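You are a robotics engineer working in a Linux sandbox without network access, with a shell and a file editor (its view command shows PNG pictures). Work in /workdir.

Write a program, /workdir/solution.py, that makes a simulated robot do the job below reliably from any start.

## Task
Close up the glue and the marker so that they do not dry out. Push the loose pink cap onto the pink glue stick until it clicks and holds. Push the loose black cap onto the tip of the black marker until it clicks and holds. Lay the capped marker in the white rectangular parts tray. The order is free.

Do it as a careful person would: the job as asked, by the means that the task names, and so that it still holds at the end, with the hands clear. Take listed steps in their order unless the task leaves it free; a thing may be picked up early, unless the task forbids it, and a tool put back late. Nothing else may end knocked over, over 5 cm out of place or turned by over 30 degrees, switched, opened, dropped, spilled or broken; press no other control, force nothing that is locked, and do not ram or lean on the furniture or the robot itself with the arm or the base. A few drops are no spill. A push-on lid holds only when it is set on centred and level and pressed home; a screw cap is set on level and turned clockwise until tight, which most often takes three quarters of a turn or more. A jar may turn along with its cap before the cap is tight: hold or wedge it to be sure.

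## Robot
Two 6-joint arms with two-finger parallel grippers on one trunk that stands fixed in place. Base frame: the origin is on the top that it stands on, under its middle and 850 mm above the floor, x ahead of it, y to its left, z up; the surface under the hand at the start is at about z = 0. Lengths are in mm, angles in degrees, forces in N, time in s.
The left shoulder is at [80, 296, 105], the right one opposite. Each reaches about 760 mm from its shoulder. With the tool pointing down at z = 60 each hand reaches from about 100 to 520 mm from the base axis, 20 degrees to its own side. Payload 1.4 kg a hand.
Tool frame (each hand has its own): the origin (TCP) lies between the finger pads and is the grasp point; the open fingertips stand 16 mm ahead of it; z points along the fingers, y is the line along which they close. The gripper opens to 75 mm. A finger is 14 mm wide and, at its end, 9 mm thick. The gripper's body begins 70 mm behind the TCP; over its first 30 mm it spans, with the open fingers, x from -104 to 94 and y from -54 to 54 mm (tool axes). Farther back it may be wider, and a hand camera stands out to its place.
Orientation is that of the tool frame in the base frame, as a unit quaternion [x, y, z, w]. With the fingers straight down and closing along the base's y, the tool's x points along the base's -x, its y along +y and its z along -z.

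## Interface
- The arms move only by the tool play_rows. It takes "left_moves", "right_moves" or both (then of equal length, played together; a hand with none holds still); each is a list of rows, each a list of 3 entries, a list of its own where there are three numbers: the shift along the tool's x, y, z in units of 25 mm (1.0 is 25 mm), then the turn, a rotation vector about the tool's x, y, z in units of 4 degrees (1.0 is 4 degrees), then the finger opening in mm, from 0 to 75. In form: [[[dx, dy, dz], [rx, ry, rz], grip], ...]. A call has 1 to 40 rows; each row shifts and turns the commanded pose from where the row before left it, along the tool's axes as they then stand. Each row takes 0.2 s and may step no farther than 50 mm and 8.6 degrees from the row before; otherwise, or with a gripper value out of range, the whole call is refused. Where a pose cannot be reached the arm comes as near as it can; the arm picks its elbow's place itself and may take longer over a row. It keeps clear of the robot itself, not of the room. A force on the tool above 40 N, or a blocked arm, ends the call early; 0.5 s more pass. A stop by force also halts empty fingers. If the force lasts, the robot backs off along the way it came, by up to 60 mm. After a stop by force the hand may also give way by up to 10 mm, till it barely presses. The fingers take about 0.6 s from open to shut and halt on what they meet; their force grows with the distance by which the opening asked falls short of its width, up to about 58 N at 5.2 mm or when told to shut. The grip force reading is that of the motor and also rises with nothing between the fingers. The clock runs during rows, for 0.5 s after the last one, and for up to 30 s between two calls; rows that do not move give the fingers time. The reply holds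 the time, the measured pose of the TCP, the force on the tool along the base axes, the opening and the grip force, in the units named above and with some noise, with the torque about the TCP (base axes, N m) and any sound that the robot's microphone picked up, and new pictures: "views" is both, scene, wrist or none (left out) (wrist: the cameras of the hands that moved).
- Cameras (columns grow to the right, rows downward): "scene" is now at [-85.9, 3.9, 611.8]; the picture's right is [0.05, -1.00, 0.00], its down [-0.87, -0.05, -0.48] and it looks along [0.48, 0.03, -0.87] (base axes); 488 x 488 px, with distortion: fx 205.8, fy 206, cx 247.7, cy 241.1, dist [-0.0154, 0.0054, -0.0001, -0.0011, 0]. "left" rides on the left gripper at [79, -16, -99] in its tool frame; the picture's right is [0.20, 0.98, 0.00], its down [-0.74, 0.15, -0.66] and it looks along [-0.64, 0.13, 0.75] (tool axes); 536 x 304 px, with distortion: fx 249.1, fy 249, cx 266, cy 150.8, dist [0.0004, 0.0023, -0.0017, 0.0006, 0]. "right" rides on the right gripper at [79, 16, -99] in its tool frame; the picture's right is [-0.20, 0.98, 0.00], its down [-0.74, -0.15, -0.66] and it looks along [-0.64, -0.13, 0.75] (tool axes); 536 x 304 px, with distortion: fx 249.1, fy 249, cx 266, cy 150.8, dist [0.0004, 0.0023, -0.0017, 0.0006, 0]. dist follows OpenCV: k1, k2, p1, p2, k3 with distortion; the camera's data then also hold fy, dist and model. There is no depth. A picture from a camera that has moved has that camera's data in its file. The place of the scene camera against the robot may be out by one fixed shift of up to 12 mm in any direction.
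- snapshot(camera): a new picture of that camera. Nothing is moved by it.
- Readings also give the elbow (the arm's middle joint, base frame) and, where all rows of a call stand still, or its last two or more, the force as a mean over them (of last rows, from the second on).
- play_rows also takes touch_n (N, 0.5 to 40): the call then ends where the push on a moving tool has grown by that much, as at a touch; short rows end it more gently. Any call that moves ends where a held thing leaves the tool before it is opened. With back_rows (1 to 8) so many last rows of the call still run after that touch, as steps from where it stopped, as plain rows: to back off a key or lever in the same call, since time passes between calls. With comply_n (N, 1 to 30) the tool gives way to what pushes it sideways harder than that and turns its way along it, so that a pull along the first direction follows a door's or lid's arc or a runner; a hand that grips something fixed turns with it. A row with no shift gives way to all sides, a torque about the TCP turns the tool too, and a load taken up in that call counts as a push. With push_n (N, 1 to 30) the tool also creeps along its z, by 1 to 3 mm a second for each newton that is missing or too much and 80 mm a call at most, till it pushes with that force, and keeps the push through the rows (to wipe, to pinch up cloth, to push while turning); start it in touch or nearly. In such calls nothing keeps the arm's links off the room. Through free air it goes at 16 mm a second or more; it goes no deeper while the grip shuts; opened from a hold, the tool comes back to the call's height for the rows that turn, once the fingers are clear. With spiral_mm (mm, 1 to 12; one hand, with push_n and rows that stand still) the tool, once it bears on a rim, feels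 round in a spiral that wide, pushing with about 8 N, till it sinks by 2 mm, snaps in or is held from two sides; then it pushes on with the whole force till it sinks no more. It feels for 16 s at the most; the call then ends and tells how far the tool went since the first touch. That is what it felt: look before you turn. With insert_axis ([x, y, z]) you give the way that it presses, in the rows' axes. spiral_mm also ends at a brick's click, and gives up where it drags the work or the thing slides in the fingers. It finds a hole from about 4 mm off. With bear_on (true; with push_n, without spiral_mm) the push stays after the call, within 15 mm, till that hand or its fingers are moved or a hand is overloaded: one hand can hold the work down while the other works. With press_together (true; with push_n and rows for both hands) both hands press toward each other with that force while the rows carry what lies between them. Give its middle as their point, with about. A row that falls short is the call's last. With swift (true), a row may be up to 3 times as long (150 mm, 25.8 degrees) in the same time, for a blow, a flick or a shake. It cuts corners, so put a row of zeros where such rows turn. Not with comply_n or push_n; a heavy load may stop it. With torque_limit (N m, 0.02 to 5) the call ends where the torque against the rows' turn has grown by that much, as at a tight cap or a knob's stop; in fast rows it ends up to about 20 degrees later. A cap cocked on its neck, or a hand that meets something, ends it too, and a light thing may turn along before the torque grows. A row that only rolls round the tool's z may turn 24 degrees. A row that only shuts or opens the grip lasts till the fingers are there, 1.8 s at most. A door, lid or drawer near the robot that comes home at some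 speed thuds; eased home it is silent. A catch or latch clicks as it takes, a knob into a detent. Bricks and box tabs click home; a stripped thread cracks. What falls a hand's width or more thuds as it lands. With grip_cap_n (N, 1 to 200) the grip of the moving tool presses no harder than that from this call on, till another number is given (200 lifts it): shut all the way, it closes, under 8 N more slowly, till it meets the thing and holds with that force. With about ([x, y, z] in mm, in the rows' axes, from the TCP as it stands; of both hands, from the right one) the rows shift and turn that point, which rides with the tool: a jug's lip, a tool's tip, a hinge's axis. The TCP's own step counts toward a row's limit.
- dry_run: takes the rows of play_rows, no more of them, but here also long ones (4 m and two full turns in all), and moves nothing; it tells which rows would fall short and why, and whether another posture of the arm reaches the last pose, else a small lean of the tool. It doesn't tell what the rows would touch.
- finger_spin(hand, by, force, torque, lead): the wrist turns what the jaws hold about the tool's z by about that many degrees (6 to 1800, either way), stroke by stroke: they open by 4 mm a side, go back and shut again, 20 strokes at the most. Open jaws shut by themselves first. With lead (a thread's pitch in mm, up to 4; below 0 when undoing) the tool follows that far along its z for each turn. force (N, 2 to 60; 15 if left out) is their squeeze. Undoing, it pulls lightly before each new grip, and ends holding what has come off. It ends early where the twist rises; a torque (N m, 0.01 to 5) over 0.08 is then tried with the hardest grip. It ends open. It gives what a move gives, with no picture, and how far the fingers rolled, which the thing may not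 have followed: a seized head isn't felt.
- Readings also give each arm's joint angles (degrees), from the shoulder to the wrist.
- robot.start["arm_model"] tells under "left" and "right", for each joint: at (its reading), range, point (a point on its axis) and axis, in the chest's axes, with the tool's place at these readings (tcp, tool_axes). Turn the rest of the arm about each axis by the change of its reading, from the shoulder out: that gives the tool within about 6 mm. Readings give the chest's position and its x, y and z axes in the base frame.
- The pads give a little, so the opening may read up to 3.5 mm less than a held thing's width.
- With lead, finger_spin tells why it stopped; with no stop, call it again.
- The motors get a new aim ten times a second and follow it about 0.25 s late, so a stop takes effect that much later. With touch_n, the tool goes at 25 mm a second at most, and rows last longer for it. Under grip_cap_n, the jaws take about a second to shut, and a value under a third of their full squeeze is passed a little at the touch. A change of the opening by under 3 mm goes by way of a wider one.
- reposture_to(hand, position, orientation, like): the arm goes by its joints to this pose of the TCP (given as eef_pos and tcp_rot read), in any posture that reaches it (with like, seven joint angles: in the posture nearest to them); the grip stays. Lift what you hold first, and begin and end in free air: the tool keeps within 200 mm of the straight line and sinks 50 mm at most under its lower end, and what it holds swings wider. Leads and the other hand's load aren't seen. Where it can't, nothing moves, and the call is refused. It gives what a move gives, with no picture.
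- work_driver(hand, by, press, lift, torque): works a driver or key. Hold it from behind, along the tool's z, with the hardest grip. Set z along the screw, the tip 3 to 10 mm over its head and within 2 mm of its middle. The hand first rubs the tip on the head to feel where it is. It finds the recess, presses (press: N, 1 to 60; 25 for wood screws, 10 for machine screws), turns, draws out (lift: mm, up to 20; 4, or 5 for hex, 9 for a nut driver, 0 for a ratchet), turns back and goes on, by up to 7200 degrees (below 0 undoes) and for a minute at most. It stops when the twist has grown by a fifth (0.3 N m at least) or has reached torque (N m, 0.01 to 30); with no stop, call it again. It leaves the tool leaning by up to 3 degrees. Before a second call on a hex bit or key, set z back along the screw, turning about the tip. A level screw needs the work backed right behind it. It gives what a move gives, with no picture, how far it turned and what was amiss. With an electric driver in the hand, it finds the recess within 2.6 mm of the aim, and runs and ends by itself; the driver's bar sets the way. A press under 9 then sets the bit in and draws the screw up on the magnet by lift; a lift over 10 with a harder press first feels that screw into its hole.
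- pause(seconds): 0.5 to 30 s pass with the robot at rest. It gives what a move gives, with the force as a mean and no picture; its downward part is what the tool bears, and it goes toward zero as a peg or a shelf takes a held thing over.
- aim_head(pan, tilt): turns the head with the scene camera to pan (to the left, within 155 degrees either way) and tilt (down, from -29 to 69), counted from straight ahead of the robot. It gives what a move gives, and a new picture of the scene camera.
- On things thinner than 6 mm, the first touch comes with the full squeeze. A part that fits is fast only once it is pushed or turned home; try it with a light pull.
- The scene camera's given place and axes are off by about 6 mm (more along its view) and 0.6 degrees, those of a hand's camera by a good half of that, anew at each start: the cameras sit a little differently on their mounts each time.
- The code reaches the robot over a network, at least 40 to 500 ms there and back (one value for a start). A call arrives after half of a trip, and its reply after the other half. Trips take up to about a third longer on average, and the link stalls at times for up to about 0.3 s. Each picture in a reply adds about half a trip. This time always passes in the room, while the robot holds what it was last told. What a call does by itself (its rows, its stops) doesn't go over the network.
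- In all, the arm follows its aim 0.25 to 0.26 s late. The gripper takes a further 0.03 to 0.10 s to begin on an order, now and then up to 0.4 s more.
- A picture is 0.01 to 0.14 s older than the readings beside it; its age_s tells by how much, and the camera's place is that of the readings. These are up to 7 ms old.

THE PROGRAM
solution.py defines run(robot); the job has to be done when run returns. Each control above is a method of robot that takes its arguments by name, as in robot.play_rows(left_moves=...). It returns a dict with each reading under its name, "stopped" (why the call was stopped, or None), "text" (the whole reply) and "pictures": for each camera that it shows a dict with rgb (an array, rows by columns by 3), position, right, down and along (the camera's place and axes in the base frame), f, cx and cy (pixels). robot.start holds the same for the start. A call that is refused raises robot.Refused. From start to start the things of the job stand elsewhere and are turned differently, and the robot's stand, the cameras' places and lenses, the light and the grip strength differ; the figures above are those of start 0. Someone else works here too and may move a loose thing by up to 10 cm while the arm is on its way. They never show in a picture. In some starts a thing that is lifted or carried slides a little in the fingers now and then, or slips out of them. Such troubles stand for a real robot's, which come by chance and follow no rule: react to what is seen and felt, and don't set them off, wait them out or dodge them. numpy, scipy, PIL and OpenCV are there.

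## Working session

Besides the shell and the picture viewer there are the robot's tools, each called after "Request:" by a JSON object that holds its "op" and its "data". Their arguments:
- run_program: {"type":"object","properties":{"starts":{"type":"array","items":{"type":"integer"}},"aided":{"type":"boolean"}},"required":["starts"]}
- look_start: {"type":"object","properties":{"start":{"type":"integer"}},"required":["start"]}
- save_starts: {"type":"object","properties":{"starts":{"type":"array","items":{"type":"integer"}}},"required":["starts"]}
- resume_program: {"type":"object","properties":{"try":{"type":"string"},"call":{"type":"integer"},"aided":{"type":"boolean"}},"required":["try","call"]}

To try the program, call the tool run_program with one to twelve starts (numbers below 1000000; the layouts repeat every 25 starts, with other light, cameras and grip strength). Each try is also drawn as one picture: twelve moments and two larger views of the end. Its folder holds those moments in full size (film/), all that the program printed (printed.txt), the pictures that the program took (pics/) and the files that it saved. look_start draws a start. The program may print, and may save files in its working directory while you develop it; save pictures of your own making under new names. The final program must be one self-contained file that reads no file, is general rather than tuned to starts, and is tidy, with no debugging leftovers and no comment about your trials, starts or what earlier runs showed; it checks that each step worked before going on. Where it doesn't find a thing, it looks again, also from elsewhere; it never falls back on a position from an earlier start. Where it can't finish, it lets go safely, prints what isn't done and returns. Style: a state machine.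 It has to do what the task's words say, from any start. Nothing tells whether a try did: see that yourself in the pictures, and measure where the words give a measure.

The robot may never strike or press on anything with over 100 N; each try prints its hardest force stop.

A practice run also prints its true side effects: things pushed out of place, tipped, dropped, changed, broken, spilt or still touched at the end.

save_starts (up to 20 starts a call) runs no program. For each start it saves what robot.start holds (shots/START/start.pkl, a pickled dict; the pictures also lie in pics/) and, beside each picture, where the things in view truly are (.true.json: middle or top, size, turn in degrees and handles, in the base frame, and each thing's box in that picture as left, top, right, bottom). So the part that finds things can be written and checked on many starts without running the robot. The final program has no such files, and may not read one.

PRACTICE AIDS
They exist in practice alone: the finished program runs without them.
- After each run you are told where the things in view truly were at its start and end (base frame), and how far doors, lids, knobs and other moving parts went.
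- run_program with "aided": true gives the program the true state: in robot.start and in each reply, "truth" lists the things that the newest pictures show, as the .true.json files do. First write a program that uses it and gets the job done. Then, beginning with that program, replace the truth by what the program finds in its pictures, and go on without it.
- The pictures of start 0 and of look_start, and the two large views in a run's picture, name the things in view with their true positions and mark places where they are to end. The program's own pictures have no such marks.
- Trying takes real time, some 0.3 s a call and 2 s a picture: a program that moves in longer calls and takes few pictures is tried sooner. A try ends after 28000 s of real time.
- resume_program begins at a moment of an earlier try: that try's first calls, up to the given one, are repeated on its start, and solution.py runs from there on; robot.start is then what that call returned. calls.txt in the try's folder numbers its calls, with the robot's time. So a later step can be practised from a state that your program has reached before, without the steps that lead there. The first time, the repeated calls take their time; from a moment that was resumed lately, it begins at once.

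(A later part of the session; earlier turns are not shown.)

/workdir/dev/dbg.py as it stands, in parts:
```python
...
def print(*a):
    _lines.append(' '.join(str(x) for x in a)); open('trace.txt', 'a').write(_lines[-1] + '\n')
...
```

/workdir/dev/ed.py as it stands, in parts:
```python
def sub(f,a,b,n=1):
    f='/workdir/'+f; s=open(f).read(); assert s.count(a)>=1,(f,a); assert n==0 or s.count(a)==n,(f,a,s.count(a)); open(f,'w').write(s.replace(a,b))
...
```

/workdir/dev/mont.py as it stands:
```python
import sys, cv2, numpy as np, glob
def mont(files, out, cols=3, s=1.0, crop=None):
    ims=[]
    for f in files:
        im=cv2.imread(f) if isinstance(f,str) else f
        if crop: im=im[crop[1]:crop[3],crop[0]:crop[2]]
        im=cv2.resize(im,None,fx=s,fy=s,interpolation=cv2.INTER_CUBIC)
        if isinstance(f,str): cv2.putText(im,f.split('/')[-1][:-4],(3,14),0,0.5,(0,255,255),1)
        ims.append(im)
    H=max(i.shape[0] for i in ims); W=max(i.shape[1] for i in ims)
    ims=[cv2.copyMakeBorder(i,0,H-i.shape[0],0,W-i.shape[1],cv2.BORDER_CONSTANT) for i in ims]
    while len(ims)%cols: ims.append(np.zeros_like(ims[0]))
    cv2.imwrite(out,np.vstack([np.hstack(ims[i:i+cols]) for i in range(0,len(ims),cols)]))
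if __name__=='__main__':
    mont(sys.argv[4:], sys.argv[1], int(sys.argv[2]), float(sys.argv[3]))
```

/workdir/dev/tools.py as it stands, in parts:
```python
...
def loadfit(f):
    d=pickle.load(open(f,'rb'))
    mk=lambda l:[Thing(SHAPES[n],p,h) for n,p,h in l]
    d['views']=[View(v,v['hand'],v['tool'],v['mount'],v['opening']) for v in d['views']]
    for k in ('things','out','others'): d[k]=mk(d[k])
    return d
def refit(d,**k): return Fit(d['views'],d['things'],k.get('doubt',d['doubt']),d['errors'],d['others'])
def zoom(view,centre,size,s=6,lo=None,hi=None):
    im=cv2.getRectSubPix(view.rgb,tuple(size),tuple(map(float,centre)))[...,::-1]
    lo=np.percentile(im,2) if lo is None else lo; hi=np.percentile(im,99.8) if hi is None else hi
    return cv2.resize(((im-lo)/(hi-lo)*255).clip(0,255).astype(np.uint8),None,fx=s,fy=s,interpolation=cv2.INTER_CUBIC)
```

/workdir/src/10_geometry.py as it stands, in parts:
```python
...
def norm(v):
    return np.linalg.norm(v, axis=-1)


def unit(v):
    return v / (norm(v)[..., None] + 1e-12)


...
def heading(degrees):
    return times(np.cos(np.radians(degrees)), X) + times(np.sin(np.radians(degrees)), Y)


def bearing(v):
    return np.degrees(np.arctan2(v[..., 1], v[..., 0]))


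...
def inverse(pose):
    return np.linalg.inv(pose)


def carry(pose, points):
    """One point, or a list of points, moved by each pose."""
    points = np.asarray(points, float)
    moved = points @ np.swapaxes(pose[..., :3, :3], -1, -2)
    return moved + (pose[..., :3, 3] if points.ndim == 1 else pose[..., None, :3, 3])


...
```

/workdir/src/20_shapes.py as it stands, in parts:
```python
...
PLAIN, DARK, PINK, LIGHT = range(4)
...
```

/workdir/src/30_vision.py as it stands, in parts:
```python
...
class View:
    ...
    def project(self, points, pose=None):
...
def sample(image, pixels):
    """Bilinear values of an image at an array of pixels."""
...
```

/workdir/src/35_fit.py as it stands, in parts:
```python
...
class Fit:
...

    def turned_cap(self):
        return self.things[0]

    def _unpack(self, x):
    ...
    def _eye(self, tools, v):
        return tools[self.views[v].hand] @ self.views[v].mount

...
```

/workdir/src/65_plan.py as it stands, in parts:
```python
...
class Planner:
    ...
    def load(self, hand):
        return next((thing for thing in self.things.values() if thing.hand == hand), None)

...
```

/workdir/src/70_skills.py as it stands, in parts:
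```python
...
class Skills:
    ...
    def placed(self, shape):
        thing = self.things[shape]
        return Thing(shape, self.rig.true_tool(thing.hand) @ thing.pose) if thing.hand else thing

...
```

```bash
cd /workdir; cat src/70_skills.py src/80_job.py
```

```text
# ---------------------------------------------------------------- skills

OVER_BARE_TABLE = {hand: frame(attitude(-55 * SIDE[hand], 8), (276, 221 * SIDE[hand], 160))
                   for hand in HANDS}
ASIDE = {hand: frame(attitude(70 * SIDE[hand], 40), (130, 500 * SIDE[hand], 240)) for hand in HANDS}
PEERING = {hand: frame(attitude(-40 * SIDE[hand], 18), (230, 160 * SIDE[hand], 195)) for hand in HANDS}

# The cameras that search the table, in turn, and where the hands go for it.
LOOKOUTS = ((["scene"], {}), (["scene"], PARK), (["scene"], ASIDE), (HANDS, PEERING))
SURE = 0.6  # the merit of a find that ends the search


class Skills:
    """What the hands can do with the things. Each skill checks itself and raises Setback."""

    def __init__(self, robot):
        self.rig = Rig(robot)
        self.things = {}
        self.planner = Planner(self.rig, self.things)
        self.ways_out = {}  # for a hand at work, the pose to which it can back off
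        self.misses = []  # look-alikes, and finds that a hand's camera did not bear out

    # -- seeing

    def calibrate(self):
        """Find each hand camera's place on its tool from pictures of its fingers."""
        rig = self.rig
        rig.play({hand: line(rig.command[hand], OVER_BARE_TABLE[hand]) for hand in HANDS})
        wide = {hand: rig.view(hand) for hand in HANDS}
        rig.grip.update(dict.fromkeys(HANDS, 25.0))
        rig.play({hand: [rig.command[hand]] for hand in HANDS})
        for hand in HANDS:
            rig.mounts[hand], support = calibrate_mount([wide[hand], rig.view(hand)])
            print("mount", hand, round(support, 2))
        rig.grip.update(dict.fromkeys(HANDS, 75.0))
        rig.play({hand: line(rig.command[hand], PARK[hand]) for hand in HANDS})

    def _sight(self, camera):
        view = self.rig.view(camera)
        hidden = np.zeros(view.rgb.shape[:2], bool)
        for hand in HANDS:
            spine, points = self.planner.arm(hand, self.rig.tool(hand))
            if hand != camera:
                hidden |= view.covered(spine, LINK + 15)
            hidden |= view.covered(points, 8 if hand == camera else 14)
        return Sight(view, hidden, [chain.base for chain in self.rig.chains.values()])

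    def _candidates(self, sight, shape):
        """Rated places of a thing in a picture. It may also still be where it is hidden now."""
        known, found = self.things.get(shape), []
        if known and sight.shows(sight.view.project(known.surface())).mean() < 0.7:
            found.append((SURE + 0.1, known))
        for merit, thing in sight.find(shape):
            if merit > 0.15:
                merit += 0.15 * (thing.upright != (shape in (MARKER, CLOSED_MARKER)))
                merit += 0.1 * bool(known and known.matches(thing))
                found.append((merit - 0.15 * sum(map(thing.matches, self.misses)), thing))
        return found

    def _settle(self, candidates, shapes):
        """Give each shape its likeliest place that no other has. Returns their merits."""
        merits = {}
        for shape in shapes:
            self.things.pop(shape, None)
        for merit, thing in sorted(candidates, key=lambda entry: -entry[0]):
            if merit > 0.35 and thing.shape not in self.things and not self._taken(thing):
                self.things[thing.shape], merits[thing.shape] = thing, merit
        return merits

    def _taken(self, thing):
        return any(other.distance(thing.surface()).min() < -1 or other.distance(thing.middle) < 8
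                   for other in self.things.values()
                   if not other.hand and TRAY not in (other.shape, thing.shape))

    def survey(self, shapes):
        """Find things from the head. While one is in doubt, move the arms and look again."""
        candidates, unsure = [], shapes
        for cameras, poses in LOOKOUTS:
            for hand, pose in poses.items():
                self.travel(hand, pose)
            for camera in cameras:
                sight = self._sight(camera)
                candidates += [entry for shape in unsure for entry in self._candidates(sight, shape)]
                merits = self._settle(candidates, shapes)
                print("  found", camera, [(t.shape.name, round(float(merits[s]), 2), t.middle.round().tolist(), t.axis.round(1).tolist()) for s, t in self.things.items() if s in merits])
                unsure = [shape for shape in shapes if merits.get(shape, 0) < SURE]
                if camera == "scene":
                    self.planner.clutter.update(sight, [t for t in self.things.values() if not t.hand])
            if not unsure:
                break
        if not self.misses and not unsure:
            self.misses += 3 * [thing for merit, thing in candidates
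                                if thing.shape is not TRAY and not self._taken(thing)]
        for shape in shapes:
            if shape not in self.things:
                raise Setback(f"the {shape.name} is nowhere to be seen")

    def measure(self, hands, shapes, doubt):
        """Fit things to new pictures of these hands' cameras."""
        things = [self.things[shape] for shape in shapes]
        others = [thing for thing in self.things.values() if not thing.hand and thing not in things]
        fit = best_fit(list(map(self.rig.view, hands)), things, doubt, self.rig.errors, others)
        for i, thing in enumerate(things):
            if not any(fit.sees(hand, i) for hand in hands):
                if not thing.hand:
                    self.misses.append(self.things.pop(thing.shape))
                raise Setback(f"the {thing.shape.name} is not where it was expected")
        self.rig.errors.update(fit.errors)
        self.things.update(zip(shapes, fit.things))
        return fit

    # -- moving

    def check_load(self, hand):
        load = self.planner.load(hand)
        if load and abs(self.rig.opening(hand) - 2 * load.shape.radius) > 5:
            del self.things[load.shape]
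            raise Setback(f"the {load.shape.name} is not in the {hand} hand")

    def travel(self, hand, goal):
        if np.allclose(self.rig.command[hand], goal):
            return
        route = self.planner.route(hand, goal)
        if route is None:
            raise Setback(f"the {hand} hand has no free way")
        self.rig.errors[hand] = np.zeros(6)
        self.rig.move(hand, *route)
        self.check_load(hand)

    def back_off(self, hand):
        if hand in self.ways_out:
            self.rig.move(hand, *self.ways_out.pop(hand), step=20)

    def park(self, hand):
        self.back_off(hand)
        self.travel(hand, self.planner.rest(hand))

    def approach(self, hand, pose, shapes):
        """Bring the tool by sight to a pose that was planned for the first of these things."""
        rig, shape = self.rig, shapes[0]
        relative = inverse(self.things[shape].pose) @ pose
        self.park(OTHER[hand])
        self.travel(hand, pose @ LOOK)
        self.measure([hand], shapes, 30)
        self.ways_out[hand] = [rig.command[hand]]
        rig.steer(hand, self.things[shape].pose @ relative @ NEAR, within=2, step=25)
        self.measure([hand], shapes, 7)
        self.ways_out[hand].insert(0, rig.command[hand])
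        rig.steer(hand, self.things[shape].pose @ relative)
        return relative

    def examine(self, shape, hand, pose):
        """See from close by how a cap stands or lies. Returns whether one of its ends showed."""
        rig, place = self.rig, self.things[shape].middle * (1, 1, 0)
        rig.grip[hand] = 2 * shape.radius + SLACK
        self.park(OTHER[hand])
        self.travel(hand, pose @ LOOK)
        self.things[shape] = find_posture(rig.view(hand), shape, place)
        cap, = self.measure([hand], [shape], 30).things
        self.ways_out[hand] = [rig.command[hand]]
        rig.steer(hand, shifted(pose, cap.middle * (1, 1, 0) - place) @ NEAR, within=2, step=25)
        fit = self.measure([hand], [shape], 7)
        self.back_off(hand)
        cap = fit.turned_cap()
        self.things[shape] = cap or self.things[shape]
        return cap is not None

    def pick(self, shape, hand, pose):
        rig = self.rig
        rig.grip[hand] = 2 * shape.radius + SLACK
        relative = self.approach(hand, pose, [shape])
        for _ in range(3):
            thing, = self.measure([hand], [shape], 4).placed
            if norm((thing.pose @ relative - rig.true_tool(hand))[:3, 3]) < 2.5:
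                break
            rig.steer(hand, thing.pose @ relative)
        held = Thing(shape, inverse(rig.true_tool(hand)) @ thing.pose)
        rig.set_grip(hand, 0)
        pose = axis_frame(unit(across(held.axis, Y)), across(held.point(0), Y), -Z)
        self.things[shape] = Thing(shape, pose, hand)
        self.check_load(hand)
        self.back_off(hand)
        self.check_load(hand)
        self.measure([hand], [shape], 6)

    def let_go(self, hand, slack=SLACK):
        """Open the fingers on a load that rests on something, and back off."""
        load = self.planner.load(hand)
        self.things[load.shape] = Thing(load.shape, self.rig.true_tool(hand) @ load.pose)
        self.rig.set_grip(hand, 2 * load.shape.radius + slack)
        self.back_off(hand)

    def lay_in_tray(self, hand, pose):
        self.approach(hand, pose, [TRAY, CLOSED_MARKER])
        self.let_go(hand, SLACK / 2)
        marker = self.things[CLOSED_MARKER]
        middle = marker.middle * (1, 1, 0) + (Tray.FLOOR + marker.shape.radius) * Z
        self.things[CLOSED_MARKER] = lying(CLOSED_MARKER, middle, bearing(marker.axis))
        self.rig.set_grip(hand, 75)
        self.measure([hand], [CLOSED_MARKER, TRAY], 15)

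    def set_down(self, hand, pose):
        """Lower the load to the table at a tool pose, and let go."""
        self.park(OTHER[hand])
        self.travel(hand, pose @ NEAR)
        self.ways_out[hand] = [pose @ NEAR, pose @ LOOK]
        self.rig.steer(hand, pose)
        self.let_go(hand)

    # -- capping

    def _cap_pose(self, closure, height):
        """The tool pose at which the cap is in line with its body, its mouth at this height."""
        cap, body = (self.placed(shape) for shape in closure[:2])
        tool = self.rig.true_tool(self.things[closure.cap].hand)
        return shifted(swung(tool, turn_between(cap.axis, body.axis), cap.point(0)),
                       body.point(height) - cap.point(0))

    def placed(self, shape):
        thing = self.things[shape]
        return Thing(shape, self.rig.true_tool(thing.hand) @ thing.pose) if thing.hand else thing

    def _mouth(self, closure):
        """The height of the cap's mouth along its body, its shift off the axis and its tilt."""
        cap, body = (self.placed(shape) for shape in closure[:2])
        shift = cap.point(0) - body.point(0)
        return shift @ body.axis, across(shift, body.axis), angle_between(cap.axis, body.axis)

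    def _gauge(self, closure, doubt=4):
        """Measure cap and body with both cameras. Returns how many of these four views are good."""
        for hand in HANDS:
            self.check_load(hand)
        fit = self.measure(HANDS, closure[:2], doubt)
        m = self._mouth(closure); print("  mouth", np.round([m[0], norm(m[1]), m[2]], 1))
        return sum(fit.sees(hand, i) for hand in HANDS for i in (0, 1))

    def _gauged_mouth(self, closure):
        if self._gauge(closure) < 4 and self._gauge(closure, 12) < 3:
            raise Setback(f"the {closure.cap.name} is not seen from both sides")
        return self._mouth(closure)

    def meet(self, closure, poses):
        """Bring the hands to their poses, and the cap nearer till both cameras see both things."""
        rig, hand, tip = self.rig, self.things[closure.cap].hand, closure.body.length
        if not self.things[closure.body].hand:
            rig.grip[OTHER[hand]] = 75.0
        self.park("left")
        for side in ("right", "left"):
            self.travel(side, poses[side])
        self.ways_out[hand], doubt = [poses[hand]], 45
        for gap in (26, 16, 13, 10, 8):
            views = self._gauge(closure, doubt)
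            if views == 4:
                return
            if views == 3:
                doubt = 20
            elif doubt > 20:
                rig.errors.update({side: np.zeros(6) for side in HANDS})
            rig.steer(hand, self._cap_pose(closure, tip + gap), step=8)
        raise Setback(f"the {closure.cap.name} is not seen from both sides")

    def _check_room(self, closure):
        """Make sure that the hands will not touch, as they do once a load has slid too far."""
        rig, hand = self.rig, self.things[closure.cap].hand
        poses = {hand: self._cap_pose(closure, closure.seat), OTHER[hand]: rig.true_tool(OTHER[hand])}
        pair = Pair(rig, {side: rig.opening(side) for side in HANDS})
        if pair.clearance({side: pose[None] for side, pose in poses.items()}) < 6:
            raise Setback("the hands are in each other's way")

    def _line_up(self, closure, aim, play):
        """Steer the cap by sight till it is in line with its body, its mouth at a height."""
        for _ in range(5):
            self._check_room(closure)
            self.rig.steer(self.things[closure.cap].hand, self._cap_pose(closure, aim), 0.7, 6)
            height, off, tilt = self._gauged_mouth(closure)
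            if abs(height - aim) < 3 and norm(off) < play and tilt < 3 + play:
                return
        if abs(height - aim) > 4 or norm(off) > 2 * play:
            raise Setback(f"the {closure.cap.name} does not line up")

    def _nudge(self, closure, height, lead):
        hand = self.things[closure.cap].hand
        self.rig.move(hand, self.rig.aimed(hand, shifted(self._cap_pose(closure, height), lead)))

    def _creep(self, closure, aim, lead=0 * Z):
        """Slide the cap, led off the axis by a shift, in short steps to a height or to a jam."""
        asked = self._mouth(closure)[0]
        for _ in range(20):
            height, off, _ = self._mouth(closure)
            print("  creep", round(height, 1), round(norm(off - lead), 1))
            if height < aim + 1 or height > asked + 4.5:
                break
            step = 0 if norm(off - lead) > closure.play and 1 < height - closure.gate < 3 else 2
            self._nudge(closure, height - step, lead)
            asked -= step
        return self._gauged_mouth(closure)[0]

    def slide_on(self, closure):
        """Bring the cap in line with its body and slide it on, nearly to its seat.

        A cap that catches on the neck's end is drawn back and led the other way next time. On a
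        body that is held, and so cannot topple, it is first edged toward the middle.
        """
        hand, tip, past = self.things[closure.cap].hand, closure.body.length, closure.gate - 2.5
        self.ways_out[hand] = [self.rig.aimed(hand, self._cap_pose(closure, tip + STAND_OFF))]
        self.rig.clicked, lead = False, 0 * Z
        self._line_up(closure, tip + 14, 3.0)
        for _ in range(5):
            self._line_up(closure, tip + 6, 1.5)
            if self._creep(closure, closure.gate + 4) > closure.gate + 7.5:
                break
            height = self._creep(closure, closure.gate - 6, lead)
            miss = self._mouth(closure)[1]
            for _ in range(4 * bool(self.things[closure.body].hand)):
                if height > past:
                    self._nudge(closure, height - 0.5, -0.4 * self._mouth(closure)[1])
                    height = self._gauged_mouth(closure)[0]
            if height <= past:
                self._creep(closure, closure.seat + 4)
                return
            lead = (0.5 * lead - 0.7 * miss).clip(-2, 2)
        raise Setback(f"the {closure.cap.name} does not go on")

    def _ease(self, goals, rows=5):
        self.rig.play({hand: [between(self.rig.command[hand], goal, (i + 1) / rows)
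                              for i in range(rows)] for hand, goal in goals.items()})

    def press_home(self, closure):
        """Press ever harder till the cap clicks, then try it with a light pull."""
        rig, cap, body = self.rig, self.things[closure.cap], self.things[closure.body]
        seated = {cap.hand: rig.aimed(cap.hand, self._cap_pose(closure, closure.seat))}
        pushes = {cap.hand: (cap.point(0), -cap.axis)}
        if body.hand:
            seated[body.hand] = rig.command[body.hand]
            pushes[body.hand] = (body.point(closure.seat), body.axis)

        def push(force):
            self._ease({hand: rig.chains[hand].braced(seated[hand], point, force * way)
                        for hand, (point, way) in pushes.items()})

        for force in (5, 9, 13, 18, 24, 30):
            if not rig.clicked:
                push(force)
                print("  press", force, rig.clicked, [(rig.tool(h)[:3, 3] - seated[h][:3, 3]).round(1) for h in seated], [rig.reply[h + "_wrist_force"] for h in seated])
        push(-4 if rig.clicked else -9)
        height = self._gauged_mouth(closure)[0]
        print("  pull", [(rig.tool(h)[:3, 3] - seated[h][:3, 3]).round(1) for h in seated], [rig.reply[h + "_wrist_force"] for h in seated])
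        push(0)
        if height > closure.seat + (3.5 if rig.clicked else 1.5):
            raise Setback(f"the {closure.cap.name} does not hold")

    def hand_over(self, closure):
        """Leave the capped thing where it stands or in one hand, and back off with the other."""
        cap, body = self.things.pop(closure.cap), self.things.pop(closure.body)
        closed, giver = Thing(closure.closed, body.pose, body.hand), cap.hand
        if body.hand and closure is GLUE_CLOSURE:
            closed, giver = Thing(closure.closed, cap.pose @ offset(-closure.seat * Z), cap.hand), body.hand
        self.things[closure.closed] = closed
        self.ways_out[giver] = [self.rig.command[giver] @ BACK]
        self.rig.set_grip(giver, 2 * closure.body.radius + SLACK)
        self.park(giver)


# ---------------------------------------------------------------- the job

State = enum.Enum("State", "PREPARE SURVEY CHOOSE PICK SET_DOWN MEET SLIDE_ON PRESS HAND_OVER LAY "
                           "RECOVER GIVE_UP DONE")
MOST_SETBACKS, MOST_STEPS = 8, 90


class Job:
    """The state machine. Each state is the method of its name, which returns the next state."""

    def __init__(self, robot):
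        self.skills = Skills(robot)
        self.things, self.planner = self.skills.things, self.skills.planner
        self.unclosed = [MARKER_CLOSURE, GLUE_CLOSURE]
        self.inspected = False  # whether nothing was handled since the last survey
        self.shape = self.hand = self.pose = self.taker = None  # what the next state works on

    def run(self):
        state, setbacks = State.PREPARE, 0
        for _ in range(MOST_STEPS):
            print(state.name)
            try:
                state = getattr(self, state.name.lower())()
            except (Setback, self.skills.rig.robot.Refused) as why:
                print(f"{state.name}: {why}")
                setbacks += 1
                state = State.RECOVER if setbacks < MOST_SETBACKS else State.GIVE_UP
            if state in (State.DONE, State.GIVE_UP):
                break
        print("end", state)

    def prepare(self):
        self.skills.calibrate()
        return State.SURVEY

    def survey(self):
        shapes = [TRAY]
        for closure in (MARKER_CLOSURE, GLUE_CLOSURE):
            shapes += closure[:2] if closure in self.unclosed else [closure.closed]
        shapes = [s for s in shapes if s not in self.things or not self.things[s].hand]
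        self.skills.survey(shapes)
        self.inspected = True
        return State.CHOOSE

    def _marker_in_tray(self):
        marker = self.things.get(CLOSED_MARKER)
        if not marker or marker.hand:
            return False
        return Tray.spare(Thing(marker.shape, inverse(self.things[TRAY].pose) @ marker.pose)) > -12

    def _tray_hand(self):
        return "left" if self.things[TRAY].middle[1] > 0 else "right"

    def choose(self):
        marker, glue = self.things.get(CLOSED_MARKER), self.things.get(CLOSED_GLUE)
        if glue and glue.hand:
            self.hand, self.taker = glue.hand, None
            return State.SET_DOWN
        if marker and marker.hand:
            return State.LAY
        if marker and not self._marker_in_tray():
            return self._fetch([marker])
        if self.unclosed:
            parts = [self.things[self.unclosed[0].body], self.things[self.unclosed[0].cap]]
            parts = [t for t in parts if not t.hand and not (t.shape is GLUE and t.upright)]
            return self._fetch(parts) if parts else State.MEET
        return State.DONE if self.inspected else State.RECOVER

    def _fetch(self, things):
        """Share the things out among the free hands. One that is awkward is first set elsewhere."""
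        free = [hand for hand in HANDS if not self.planner.load(hand)]
        if things[0].shape is GLUE_CAP or (things[0].shape is CLOSED_MARKER
                                           and self._tray_hand() == "right"):
            free.reverse()
        options = []
        for hands in itertools.permutations(free, len(things)):
            options.append([(self.planner.grasp(thing, hand), thing, hand)
                            for thing, hand in zip(things, hands)])
            print("  plan", [(round(float(p.margin), 2), t.shape.name, h) for p, t, h in options[-1]])
            if min(plan.margin for plan, _, _ in options[-1]) > ENOUGH:
                plan, thing, self.hand = options[-1][0]
                self.shape, self.pose, self.taker = thing.shape, plan.pose, None
                return State.PICK
        _, thing, self.taker = min(options[0], key=lambda entry: entry[0].margin)
        plan, self.hand = max(((self.planner.grasp(thing, hand, (-180, 180)), hand)
                               for hand in free), key=lambda entry: entry[0].margin)
        if plan.margin > ENOUGH:
            self.shape, self.pose = thing.shape, plan.pose
            return State.PICK
        if len(free) == 1:
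            self.hand = self.taker = OTHER[free[0]]
            return State.SET_DOWN
        raise Setback(f"no hand can grasp the {thing.shape.name}")

    def pick(self):
        self.inspected = False
        self.skills.pick(self.shape, self.hand, self.pose)
        return State.SET_DOWN if self.taker else State.CHOOSE

    def set_down(self):
        load = self.planner.load(self.hand)
        plan = self.planner.setting(self.hand, self.taker)
        if plan.margin < ENOUGH:
            raise Setback(f"there is no place for the {load.shape.name}")
        self.skills.set_down(self.hand, plan.pose)
        return State.RECOVER

    def meet(self):
        self.inspected = False
        plan = self.planner.meeting(self.unclosed[0])
        print("  plan", round(plan.margin, 2), [p[:3, 3].round() for p in plan.pose.values()])
        if plan.margin < ENOUGH:
            raise Setback(f"there is no room to put on the {self.unclosed[0].cap.name}")
        self.skills.meet(self.unclosed[0], plan.pose)
        return State.SLIDE_ON

    def slide_on(self):
        self.skills.slide_on(self.unclosed[0])
        return State.PRESS

    def press(self):
        self.skills.press_home(self.unclosed[0])
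        return State.HAND_OVER

    def hand_over(self):
        self.skills.hand_over(self.unclosed.pop(0))
        return State.CHOOSE

    def lay(self):
        self.inspected = False
        self.hand = self.things[CLOSED_MARKER].hand
        plan = self.planner.laying(self.hand)
        print("  plan", round(plan.margin, 2), plan.pose[:3, 3].round())
        if plan.margin < ENOUGH:
            self.taker = self._tray_hand()
            return State.SET_DOWN
        self.skills.lay_in_tray(self.hand, plan.pose)
        return State.CHOOSE

    def recover(self):
        for hand in sorted(HANDS, key=lambda hand: hand not in self.skills.ways_out):
            self.skills.check_load(hand)
            if not self.planner.load(hand):
                self.skills.rig.grip[hand] = max(self.skills.rig.grip[hand], 40)
            self.skills.park(hand)
        return State.SURVEY


def run(robot):
    Job(robot).run()
```

```bash
cd /workdir/dev; cat build.py dbg.py ed.py tr.py tools.py e8.py sim.py rf.py zf.py; ls ../runs/020_start2 | head -50
```

```text
import sys, glob
files = sorted(glob.glob('/workdir/src/*.py')) + ['/workdir/dev/%s.py' % a for a in sys.argv[1:]]
open('/workdir/solution.py', 'w').write(''.join(open(f).read() for f in files).rstrip('\n') + '\n')

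import pickle, time
np.set_printoptions(precision=2, suppress=True, linewidth=200)
def drawfit(F, v, s=2, size=(200, 170), gamma=0.8, label=''):
    view = F.views[v]; allp = []
    for (vv, t), (points, edges, normals, w) in F.found.items():
        if vv != v or not len(points): continue
        px = view.project(carry(F.placed[t].pose, points), F._eye(F.tools, v))
        good = (np.abs(((px-edges)*normals).sum(1)) < 1.1) & (w > .2)
        allp += list(zip(px, good))
    P = np.array([a[0] for a in allp]) if allp else np.array([[268, 152.]])
    c = ((P.min(0)+P.max(0))/2).clip(0, view.size)
    wh = np.array(size).astype(int)
    o = np.round(c-wh/2).astype(int)
    im = cv2.copyMakeBorder((255*(view.rgb[..., ::-1]/255)**gamma).astype(np.uint8), 300, 300, 300, 300, 0)[o[1]+300:o[1]+300+wh[1], o[0]+300:o[0]+300+wh[0]]
    im = cv2.resize(im, None, fx=s, fy=s, interpolation=cv2.INTER_CUBIC)
    for p, g in allp:
        cv2.circle(im, tuple(int(round(a)) for a in (p-o+.5)*s-.5), 1, (0, 255, 0) if g else (255, 0, 0), -1)
    cv2.putText(im, label, (3, 14), 0, 0.5, (0, 255, 255), 1)
    return im
def truth(r, name):
    for th in r.get('truth', []):
        if th['name'] == name: return th
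FITS = []
_fit_init = Fit.__init__
def _logged(self, views, things, doubt, errors, *a, **k):
    t0 = time.time()
    errors0 = {h: e.copy() for h, e in errors.items()}
    _fit_init(self, views, things, doubt, errors, *a, **k)
    n = len(FITS); FITS.append(0)
    print('  fit', n, [t.shape.name for t in things], doubt, ' '.join('%s%d:%.2f/%d' % (h[0], t, s, self.count[h, t]) for (h, t), s in self.support.items()),
          ' '.join('%s%s' % (h[0], e.round(1)) for h, e in self.errors.items()), '%.1fs' % (time.time()-t0))
    for v in range(len(views)):
        cv2.imwrite('fit%03d%s.png' % (n, views[v].hand[0]), drawfit(self, v, label='%d %s' % (n, views[v].hand)))
    pickle.dump(dict(views=[dict(rgb=v.rgb.astype(np.uint8), f=v.focus[0], fy=v.focus[1], cx=v.centre[0], cy=v.centre[1], dist=v.dist, position=v.pose[:3, 3], right=v.pose[:3, 0], down=v.pose[:3, 1], along=v.pose[:3, 2], hand=v.hand, tool=v.tool, mount=v.mount, opening=v.opening) for v in views],
                     things=[(t.shape.name, t.pose, t.hand) for t in things], doubt=doubt, errors=errors0, out=[(t.shape.name, t.pose, t.hand) for t in self.things], out_errors=self.errors,
                     others=[(t.shape.name, t.pose, t.hand) for t in self.others]), open('fit%03d.pkl' % n, 'wb'))
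Fit.__init__ = _logged
LOG = []
_play = Rig.play
def _play_logged(self, paths, *a, **k):
    try: _play(self, paths, *a, **k)
    finally:
        r = {key: v for key, v in self.reply.items() if key != 'pictures'}
        LOG.append((r, {h: p.copy() for h, p in self.command.items()}, list(paths)))
        pickle.dump(LOG, open('log.pkl', 'wb'))
        extra = [l for l in r['text'].split('\n') if not l.startswith(('left', 'right', 'chest', 'head', 'time_s', 'stops so far', 'stopped in'))]
        if extra or r['stopped']: print('  !', r['time_s'], r['stopped'], extra)
Rig.play = _play_logged
import builtins
_lines = []
def print(*a):
    _lines.append(' '.join(str(x) for x in a)); open('trace.txt', 'a').write(_lines[-1] + '\n')
_run = run
def run(robot):
    try: _run(robot)
    finally:
        builtins.print(' | '.join(l[:70] for l in _lines if not l.startswith((' ', 'mount')) and not l.isupper())[-700:])
def sub(f,a,b,n=1):
    f='/workdir/'+f; s=open(f).read(); assert s.count(a)>=1,(f,a); assert n==0 or s.count(a)==n,(f,a,s.count(a)); open(f,'w').write(s.replace(a,b))
def cut(f,a,b,new):
    f='/workdir/'+f; s=open(f).read(); i=s.index(a); j=s.index(b,i) if b else len(s); open(f,'w').write(s[:i]+new+s[j:])
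# compact trace: python tr.py RUN START [from-fit to-fit]
import sys,re,glob
L=open(glob.glob(f'/workdir/runs/{sys.argv[1]}_start{sys.argv[2]}/trace.txt')[0]).read().splitlines()
a,b=(int(sys.argv[3]),int(sys.argv[4])) if len(sys.argv)>3 else (-1,999)
n=-1;o=''
for l in L:
    l=l.strip()
    m=re.match(r'fit (\d+) \[(.*?)\] (\S+) (.*?) [lr]\[',l)
    if m: n=int(m[1]); l='#%s %s'%(m[1],re.sub(r'0\.(\d\d)',r'\1',m[4]))
    if not a<=n<=b: continue
    if l.startswith('creep'): o+=' '+l[6:].replace(' ','/'); continue
    if l.startswith('before'): continue
    if l.startswith(('press','pull')): l=re.sub(r'array|\s+|\[\[.*','',l)
    l=re.sub(r'\s+',' ',l).replace('mouth ','M').replace('found ','').replace('[0. 0. 1.]','').replace('array','')
    o+=('\n' if l.isupper() and not l.startswith('M[') else ' | ')+l[:130]
print(o)
import sys, glob, pickle, json, time
sys.path.insert(0, '/workdir/dev')
from mont import mont
src = ''.join(open(f).read() for f in sorted(glob.glob('/workdir/src/*.py')))
exec(compile(src, 'sol', 'exec'))
np.set_printoptions(precision=2, suppress=True, linewidth=170)
def tool_of(r, h): return frame(Rotation.from_quat(r[h+'_tcp_rot']).as_matrix(), r[h+'_eef_pos'])
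def mkview(r, h, mount=None): return View(r['pictures'][h], h, tool_of(r, h), mount, r[h+'_opening'])
def truth(r, name):
    for th in r.get('truth', []):
        if th['name'] == name: return th
def drawfit(F, v, s=3, size=None, gamma=0.8):
    view = F.views[v]; allp = []
    for (vv, t), (points, edges, normals, w) in F.found.items():
        if vv != v or not len(points): continue
        px = view.project(carry(F.placed[t].pose, points), F._eye(F.tools, v))
        good = (np.abs(((px-edges)*normals).sum(1)) < 1.1) & (w > .2)
        allp += list(zip(px, good))
    P = np.array([a[0] for a in allp]) if allp else np.array([[268, 152.]])
    c = (P.min(0)+P.max(0))/2 if size != (536,304) else np.array([268,152.])
    wh = np.array(size if size else np.ptp(P, axis=0)+30).astype(int)
    o = np.round(c-wh/2).astype(int)
    im = cv2.copyMakeBorder((255*(view.rgb[..., ::-1]/255)**gamma).astype(np.uint8), 300, 300, 300, 300, 0)[o[1]+300:o[1]+300+wh[1], o[0]+300:o[0]+300+wh[0]]
    im = cv2.resize(im, None, fx=s, fy=s, interpolation=cv2.INTER_CUBIC)
    for p, g in allp:
        cv2.circle(im, tuple(int(round(a)) for a in (p-o+.5)*s-.5), 1, (0, 255, 0) if g else (255, 0, 0), -1)
    return im
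SHAPES={s.name:s for s in (GLUE,GLUE_CAP,MARKER,MARKER_CAP,CLOSED_GLUE,CLOSED_MARKER,TRAY)}
def loadfit(f):
    d=pickle.load(open(f,'rb'))
    mk=lambda l:[Thing(SHAPES[n],p,h) for n,p,h in l]
    d['views']=[View(v,v['hand'],v['tool'],v['mount'],v['opening']) for v in d['views']]
    for k in ('things','out','others'): d[k]=mk(d[k])
    return d
def refit(d,**k): return Fit(d['views'],d['things'],k.get('doubt',d['doubt']),d['errors'],d['others'])
def zoom(view,centre,size,s=6,lo=None,hi=None):
    im=cv2.getRectSubPix(view.rgb,tuple(size),tuple(map(float,centre)))[...,::-1]
    lo=np.percentile(im,2) if lo is None else lo; hi=np.percentile(im,99.8) if hi is None else hi
    return cv2.resize(((im-lo)/(hi-lo)*255).clip(0,255).astype(np.uint8),None,fx=s,fy=s,interpolation=cv2.INTER_CUBIC)

def run(robot):
    job = Job(robot); S = job.skills; rig = S.rig; P = job.planner
    rng = np.random.default_rng(int(abs(robot.start['left_eef_pos'][0]) * 10))
    S.calibrate(); S.survey([TRAY, GLUE, MARKER, GLUE_CAP, MARKER_CAP])
    for shape, spot in ((GLUE_CAP, (230, -90)), (MARKER_CAP, (230, 40))) * 2:
        try:
            p, hand = max(((P.grasp(S.things[shape], h, False, (5, 40)), h) for h in HANDS), key=lambda e: e[0].margin)
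            print('plan', shape.name, hand, round(p.margin, 2))
            if p.margin < .3: continue
            S.pick(shape, hand, p.pose)
            g = S.things[GLUE].middle
            spot = np.array(spot) + np.array((0, 80)) * (np.hypot(*(g[:2] - spot)) < 70)
            S.travel(hand, frame(attitude(-30 * SIDE[hand], rng.uniform(5, 50), rng.uniform(-15, 15)), (*spot, rng.uniform(110, 170))))
            print('drop from', rig.tool(hand)[:3, 3])
            rig.set_grip(hand, 60); del S.things[shape]; S.park(hand)
            S.survey([shape]); print('truth', [(t['centre'], t['size']) for t in robot.snapshot(camera='scene')['truth'] if t['name'] == {GLUE_CAP: 'glue cap', MARKER_CAP: 'marker cap'}[shape]])
            seen = []
            for hand, k in itertools.product(HANDS[::-1], range(3)):
                cap = S.things[shape]
                g = P._grasping(shape, hand, False)
                yaw, pitch = rng.uniform(-180, 180, 300), rng.uniform(10, 40, 300)
                m, poses = g(cap, yaw, pitch)
                for q in seen: m[dot(poses[:, :3, 1], q[:3, 1]) > (0 if not cap.upright else -2)] = -9
                if m.max() > .2:
                    seen.append(poses[m.argmax()]); S.examine(shape, hand, seen[-1]); cap = S.things[shape]
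                    print('examined', len(FITS) - 1, shape.name, cap.middle.round(), cap.axis.round(1))
            for h in HANDS: S.park(h)
        except Setback as e:
            print('setback', e)
            try:
                for h in HANDS: S.park(h)
                S.survey([s for s in (GLUE_CAP, MARKER_CAP)])
            except Setback as e: print('again', e); return
from tools import *
class FakeRobot:
    def __init__(s,start): s.start=start
NAMES={GLUE:'glue stick',GLUE_CAP:'glue cap',MARKER:'marker',MARKER_CAP:'marker cap',TRAY:'puzzle tray'}
def setpose(rig,h,T,op=None):
    rig.reply=dict(rig.reply); rig.reply[h+'_eef_pos']=T[:3,3]; rig.reply[h+'_tcp_rot']=Rotation.from_matrix(T[:3,:3]).as_quat(); rig.command[h]=T
    if op is not None: rig.reply[h+'_opening']=op
def world(k):
    s=pickle.load(open(f'/workdir/shots/{k}/start.pkl','rb')); rig=Rig(FakeRobot(s))
    for h in HANDS: rig.mounts[h]=mkview(s,h).mount
    T={x['name']:x for x in json.load(open(f'/workdir/shots/{k}/pics/000_scene.true.json'))['things']}
    m=np.array(T['marker']['centre']); things={MARKER:lying(MARKER,m,90.)}
    things[MARKER_CAP]=Thing(MARKER_CAP,offset((m+(30,62,0))*(1,1,0))); things[GLUE_CAP]=Thing(GLUE_CAP,offset((m+(-20,-269,0))*(1,1,0)))
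    things[GLUE]=Thing(GLUE,offset(np.array(T['glue stick']['centre'])*(1,1,0)))
    P=Planner(rig,things); v=View(s['pictures']['scene'])
    arms=[P.arm(h,rig.tool(h)) for h in HANDS]
    hid=np.any([v.covered(a,LINK+15)|v.covered(b,14) for a,b in arms],axis=0)
    S=Sight(v,hid,[c.base for c in rig.chains.values()]); things[TRAY]=S.find(TRAY)[0][1]; P.clutter.update(S,things.values())
    return rig,things,P,S,T
# refit: python rf.py RUN n n n [d=doubt]  -> /tmp/a.png
from tools import *
run=glob.glob(f'/workdir/runs/{sys.argv[1]}*')[0]; k={}; ims=[]
for a in sys.argv[2:]:
    if a=="full": k["full"]=1; continue
    if a.startswith('d='): k['doubt']=float(a[2:]); continue
    d=loadfit(f'{run}/fit{int(a):03d}.pkl'); F=refit(d,**k)
    o=' '.join('%s%d:%.2f/%d'%(h[0],t,s,F.count[h,t]) for (h,t),s in F.support.items())+' '+' '.join('%s%s'%(h[0],e.round(1)) for h,e in F.errors.items())
    if len(F.views)==2: c,b=F.placed[:2]; o+=f' mouth {carry(inverse(b.pose),c.point(0)).round(1)} {angle_between(c.axis,b.axis):.1f}'
    print(a,o)
    for v in range(len(F.views)):
        im=drawfit(F,v,*((1,(536,304)) if k.get("full") else (2,(230,200)))); cv2.putText(im,f'{a} {F.views[v].hand}',(3,14),0,.5,(0,255,255)); ims.append(im)
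while len(ims)%3 and len(ims)>3: ims.append(0*ims[0])
cv2.imwrite('/tmp/a.png',np.vstack([np.hstack(ims[i:i+3]) for i in range(0,len(ims),3)]))
# zoom on a fit: python zf.py RUN n:hand:u:v ... -> /tmp/a.png (raw above, fit below)
from tools import *
run=glob.glob(f'/workdir/runs/{sys.argv[1]}*')[0]; ims=[]
for a in sys.argv[2:]:
    n,h,t,z=a.split(':'); d=loadfit(f'{run}/fit{int(n):03d}.pkl'); F=refit(d); v=[x.hand[0] for x in F.views].index(h); view=F.views[v]
    c=view.project(F.placed[int(t)].point(float(z)),F._eye(F.tools,v)); S=(64,120); s=6
    im=zoom(view,c,S,s)
    for (vv,t),(points,edges,normals,w) in F.found.items():
        if vv!=v or not len(points): continue
        px=view.project(carry(F.placed[t].pose,points),F._eye(F.tools,v)); good=(np.abs(((px-edges)*normals).sum(1))<.8)&(w>.2)
        for p,g in zip(px,good): cv2.circle(im,tuple(int(round(x)) for x in (p-c+(np.array(S)-1)/2+.5)*s-.5),1,(0,255,0) if g else (255,0,0),-1)
    ims.append(im)
cv2.imwrite('/tmp/a.png',np.hstack(ims))
calls.txt
film
film.png
fit000.pkl
fit000l.png
fit001.pkl
fit001l.png
fit002.pkl
fit002l.png
fit003.pkl
fit003l.png
fit004.pkl
fit004r.png
fit005.pkl
fit005r.png
fit006.pkl
fit006r.png
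fit007.pkl
fit007r.png
fit008.pkl
fit008r.png
fit009.pkl
fit009r.png
fit010.pkl
fit010r.png
fit011.pkl
fit011r.png
fit012.pkl
fit012r.png
fit013.pkl
fit013r.png
fit014.pkl
fit014l.png
fit015.pkl
fit015l.png
fit016.pkl
fit016l.png
fit017.pkl
fit017l.png
fit018.pkl
fit018l.png
fit019.pkl
fit019r.png
fit020.pkl
fit020r.png
fit021.pkl
fit021r.png
fit022.pkl
fit022r.png
fit023.pkl
```

```bash
cd /workdir/dev; cat > t39.py <<'EOF'
from tools import *
ims=[]
for run,ns in (('020_start2',(13,27,66,75,42,51)),('020_start15',(12,21))):
    for n in ns:
        d=loadfit(f'/workdir/runs/{run}/fit{n:03d}.pkl'); F=refit(d); v=F.views[0]; t=F.placed[0]
        c=v.project(t.middle,F._eye(F.tools,0))
        im=zoom(v,c,(100,100),3,0,200); cv2.putText(im,f'{n} {t.shape.name} {F.support[v.hand,0]:.2f}',(3,14),0,.5,(0,255,255)); ims.append(im)
cv2.imwrite('/tmp/a.png',np.vstack([np.hstack(ims[:4]),np.hstack(ims[4:])]))
EOF
OMP_NUM_THREADS=1 python t39.py
```

```text
(no output)
```

View /tmp/a.png

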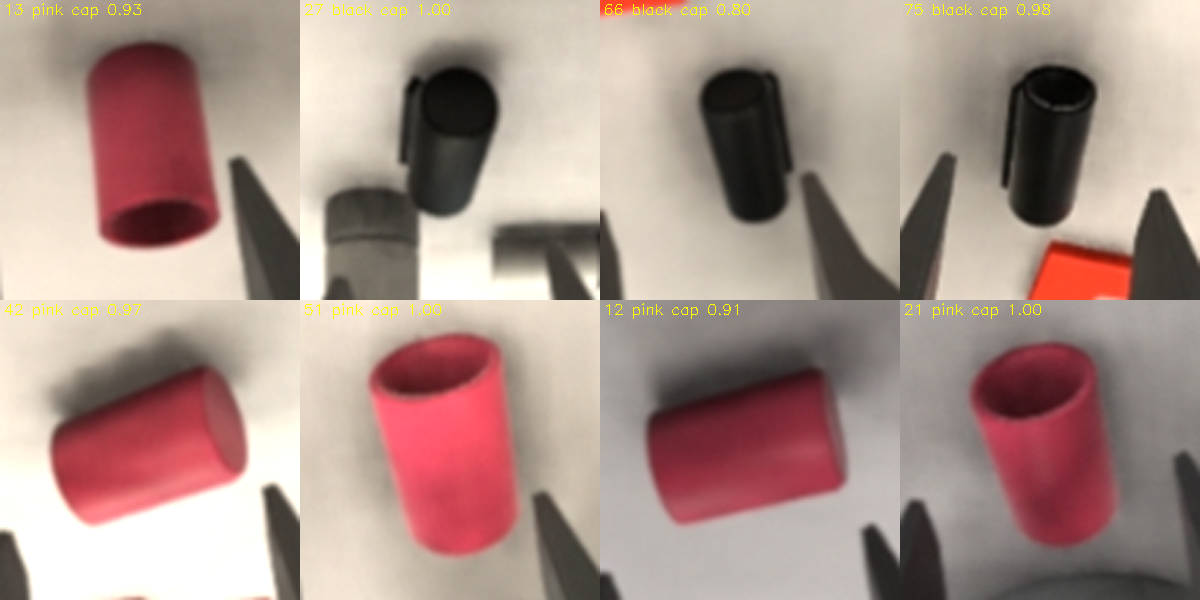

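```bash
cd /workdir/dev; cat > t40.py <<'EOF'
from tools import *
def prof(F):
    v=F.views[0]; t=F.placed[0]; eye=F._eye(F.tools,0); e=carry(inverse(t.pose),eye[:3,3])
    h=0 if e[2]<t.shape.length/2 else t.shape.length
    ray=e-h*Z; open_=abs(unit(ray)[2])*(e[2]<0 or e[2]>t.shape.length)
    ang=bearing(e)+np.linspace(-70,70,15)
    rad=t.shape.radius-np.arange(0,7.1,.5)
    P=heading(ang)[:,None]*rad[:,None]+h*Z
    val=sample(v.even.mean(2),v.project(carry(t.pose,P.reshape(-1,3)),eye)).reshape(len(ang),-1)
    return h,open_,norm(ray),val.mean(0)
if __name__=='__main__':
  for run,ns in (('020_start2',(13,27,66,75,42,51)),('020_start15',(12,21))):
    for n in ns:
        d=loadfit(f'/workdir/runs/{run}/fit{n:03d}.pkl'); F=refit(d); h,o,r,p=prof(F)
        print(n,F.placed[0].shape.name,h,round(o,2),round(r),(p*1000).round().astype(int))
EOF
OMP_NUM_THREADS=1 python t40.py
```

```text
13 pink cap 37 0.41 162 [371 344 311 271 232 201 180 169 164 159 155 151 147 144 144]
27 black cap 0 0.84 152 [145 102  81  81  87  89  89  89  88  86  87  84  81  78  76]
66 black cap 0 0.77 148 [136 126 127 130 128 127 123 112  99  92  93  98 100 100  98]
75 black cap 35 0.59 161 [148 198 173 107  57  33  30  31  30  30  29  29  29  29  28]
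42 pink cap 37 0.29 167 [414 403 399 403 409 414 420 424 427 430 433 435 436 436 437]
51 pink cap 0 0.54 149 [633 627 621 611 596 574 545 507 460 407 345 290 251 227 223]
12 pink cap 0 0.11 163 [429 419 416 420 427 434 441 449 456 463 469 475 481 487 493]
21 pink cap 37 0.64 152 [530 533 535 528 499 443 364 290 237 212 204 204 206 210 214]
```

```bash
cd /workdir; cp -r src bak/src_021; cd dev; cat > /tmp/e.py <<'EOF'
from ed import *
sub('src/35_fit.py','''    def turned_cap(self):
        return self.things[0]
''','''    def hollowness(self):
        """For the end of a cap that the camera sees: its height, and its rim's tone over its middle's.

        None if neither end shows well.
        """
        cap, eye = self.placed[0], self._eye(self.tools, 0)
        local_eye = carry(inverse(cap.pose), eye[:3, 3])
        for height, out in ((0.0, -Z), (cap.shape.length, Z)):
            if unit(local_eye - height * Z) @ out > 0.38:
                rays = heading(bearing(local_eye) + np.linspace(-60, 60, 13))
                rim, middle = (
                    np.median(sample(self.views[0].layers[DARK], self.views[0].project(
                        carry(cap.pose, (cap.shape.radius - inset) * rays + height * Z), eye)))
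                    for inset in (1.1, 6.5))
                return height, rim / middle
        return None
''')
EOF
python /tmp/e.py; cat > t41.py <<'EOF'
from tools import *
import os
for run in sorted(glob.glob('/workdir/runs/01[6-9]*')+glob.glob('/workdir/runs/020*')):
    o=[]
    for f in sorted(glob.glob(run+'/fit*.pkl')):
        raw=pickle.load(open(f,'rb'))
        if len(raw['views'])!=1 or len(raw['things'])!=1 or 'cap' != raw['things'][0][0][-3:] or raw['doubt']>10: continue
        d=loadfit(f); F=refit(d); h=F.views[0].hand
        r=F.hollowness()
        if r and F.support[h,0]>.6: o.append('%s%s%s:%d/%.2f'%(int(f[-7:-4]),F.things[0].shape.name[0],'H' if F.things[0].hand else '',d['doubt'],r[1]))
    print(os.path.basename(run),' '.join(o),flush=True)
EOF
OMP_NUM_THREADS=1 python t41.py
```

```text
Traceback (most recent call last):
  File "/tmp/e.py", line 1, in <module>
    from ed import *
ModuleNotFoundError: No module named 'ed'
Traceback (most recent call last):
  File "/workdir/dev/t41.py", line 9, in <module>
    r=F.hollowness()
      ^^^^^^^^^^^^
AttributeError: 'Fit' object has no attribute 'hollowness'
```

```bash
cd /workdir/dev; PYTHONPATH=. python /tmp/e.py; time OMP_NUM_THREADS=1 python t41.py
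```

```text
016_start0 5b:7/0.71
016_start2 5b:7/0.76 10b:7/0.34
016_start20 5b:7/0.81
016_start5 5b:7/0.70 23p:7/0.59
017_start0 6b:7/0.78 22p:7/0.72
017_start1 21p:7/0.59
017_start2 5b:7/0.68 30p:7/0.73 31p:4/0.81
017_start4 15b:7/0.76
017_start6 6b:7/0.64
017_start7 5b:7/1.03 39p:7/0.68 40p:4/0.84 41p:4/0.91
018_start0 5b:7/0.82 26p:7/0.90 27p:4/1.12 28p:4/1.08
018_start4 5b:7/0.77 24p:7/0.88 26p:4/1.00
018_start6 8b:4/0.78 65p:7/1.35 69p:4/1.72 71p:4/1.60 73pH:6/1.64
018_start8 33p:7/0.87 35p:4/1.00
018_start9 
019_start11 
019_start15 
019_start2 
019_start6 
020_start11 
020_start15 21p:7/2.70 29p:7/2.88 30p:4/2.55 31p:4/2.38
020_start2 27b:7/0.96 51p:7/2.72 53b:7/2.19 54b:4/2.21 55b:4/2.43 56b:4/2.59 57bH:6/2.18 66b:7/1.28 75b:7/5.71
020_start6 
real	0m28.554s
user	0m26.337s
sys	0m0.991s
```

```bash
cd /workdir/dev; cat > t39.py <<'EOF'
from tools import *
ims=[]
for a in sys.argv[1:]:
    run,n=a.split(':'); n=int(n)
    d=loadfit(f'/workdir/runs/{run}/fit{n:03d}.pkl'); F=refit(d); v=F.views[0]; t=F.placed[0]; eye=F._eye(F.tools,0)
    c=v.project(t.middle,eye)
    im=zoom(v,c,(100,100),3,0,200); r=F.hollowness()
    if r:
        for ins in (1.1,6.5):
            for p in v.project(carry(t.pose,heading(bearing(carry(inverse(t.pose),eye[:3,3]))+np.linspace(-60,60,5))*(t.shape.radius-ins)+r[0]*Z),eye):
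                cv2.circle(im,tuple(int(round(x)) for x in (p-c+49.5+.5)*3-.5),1,(0,255,0),-1)
    cv2.putText(im,f'{n} {F.support[v.hand,0]:.2f} {r[1] if r else 0:.2f}',(3,14),0,.5,(255,0,0)); ims.append(im)
while len(ims)%4: ims.append(0*ims[0])
cv2.imwrite('/tmp/a.png',np.vstack([np.hstack(ims[i:i+4]) for i in range(0,len(ims),4)]))
EOF
OMP_NUM_THREADS=1 python t39.py 018_start6:65 018_start6:69 018_start6:71 018_start6:73 020_start2:53 020_start2:56 020_start2:66 016_start2:10
```

```text
(no output)
```

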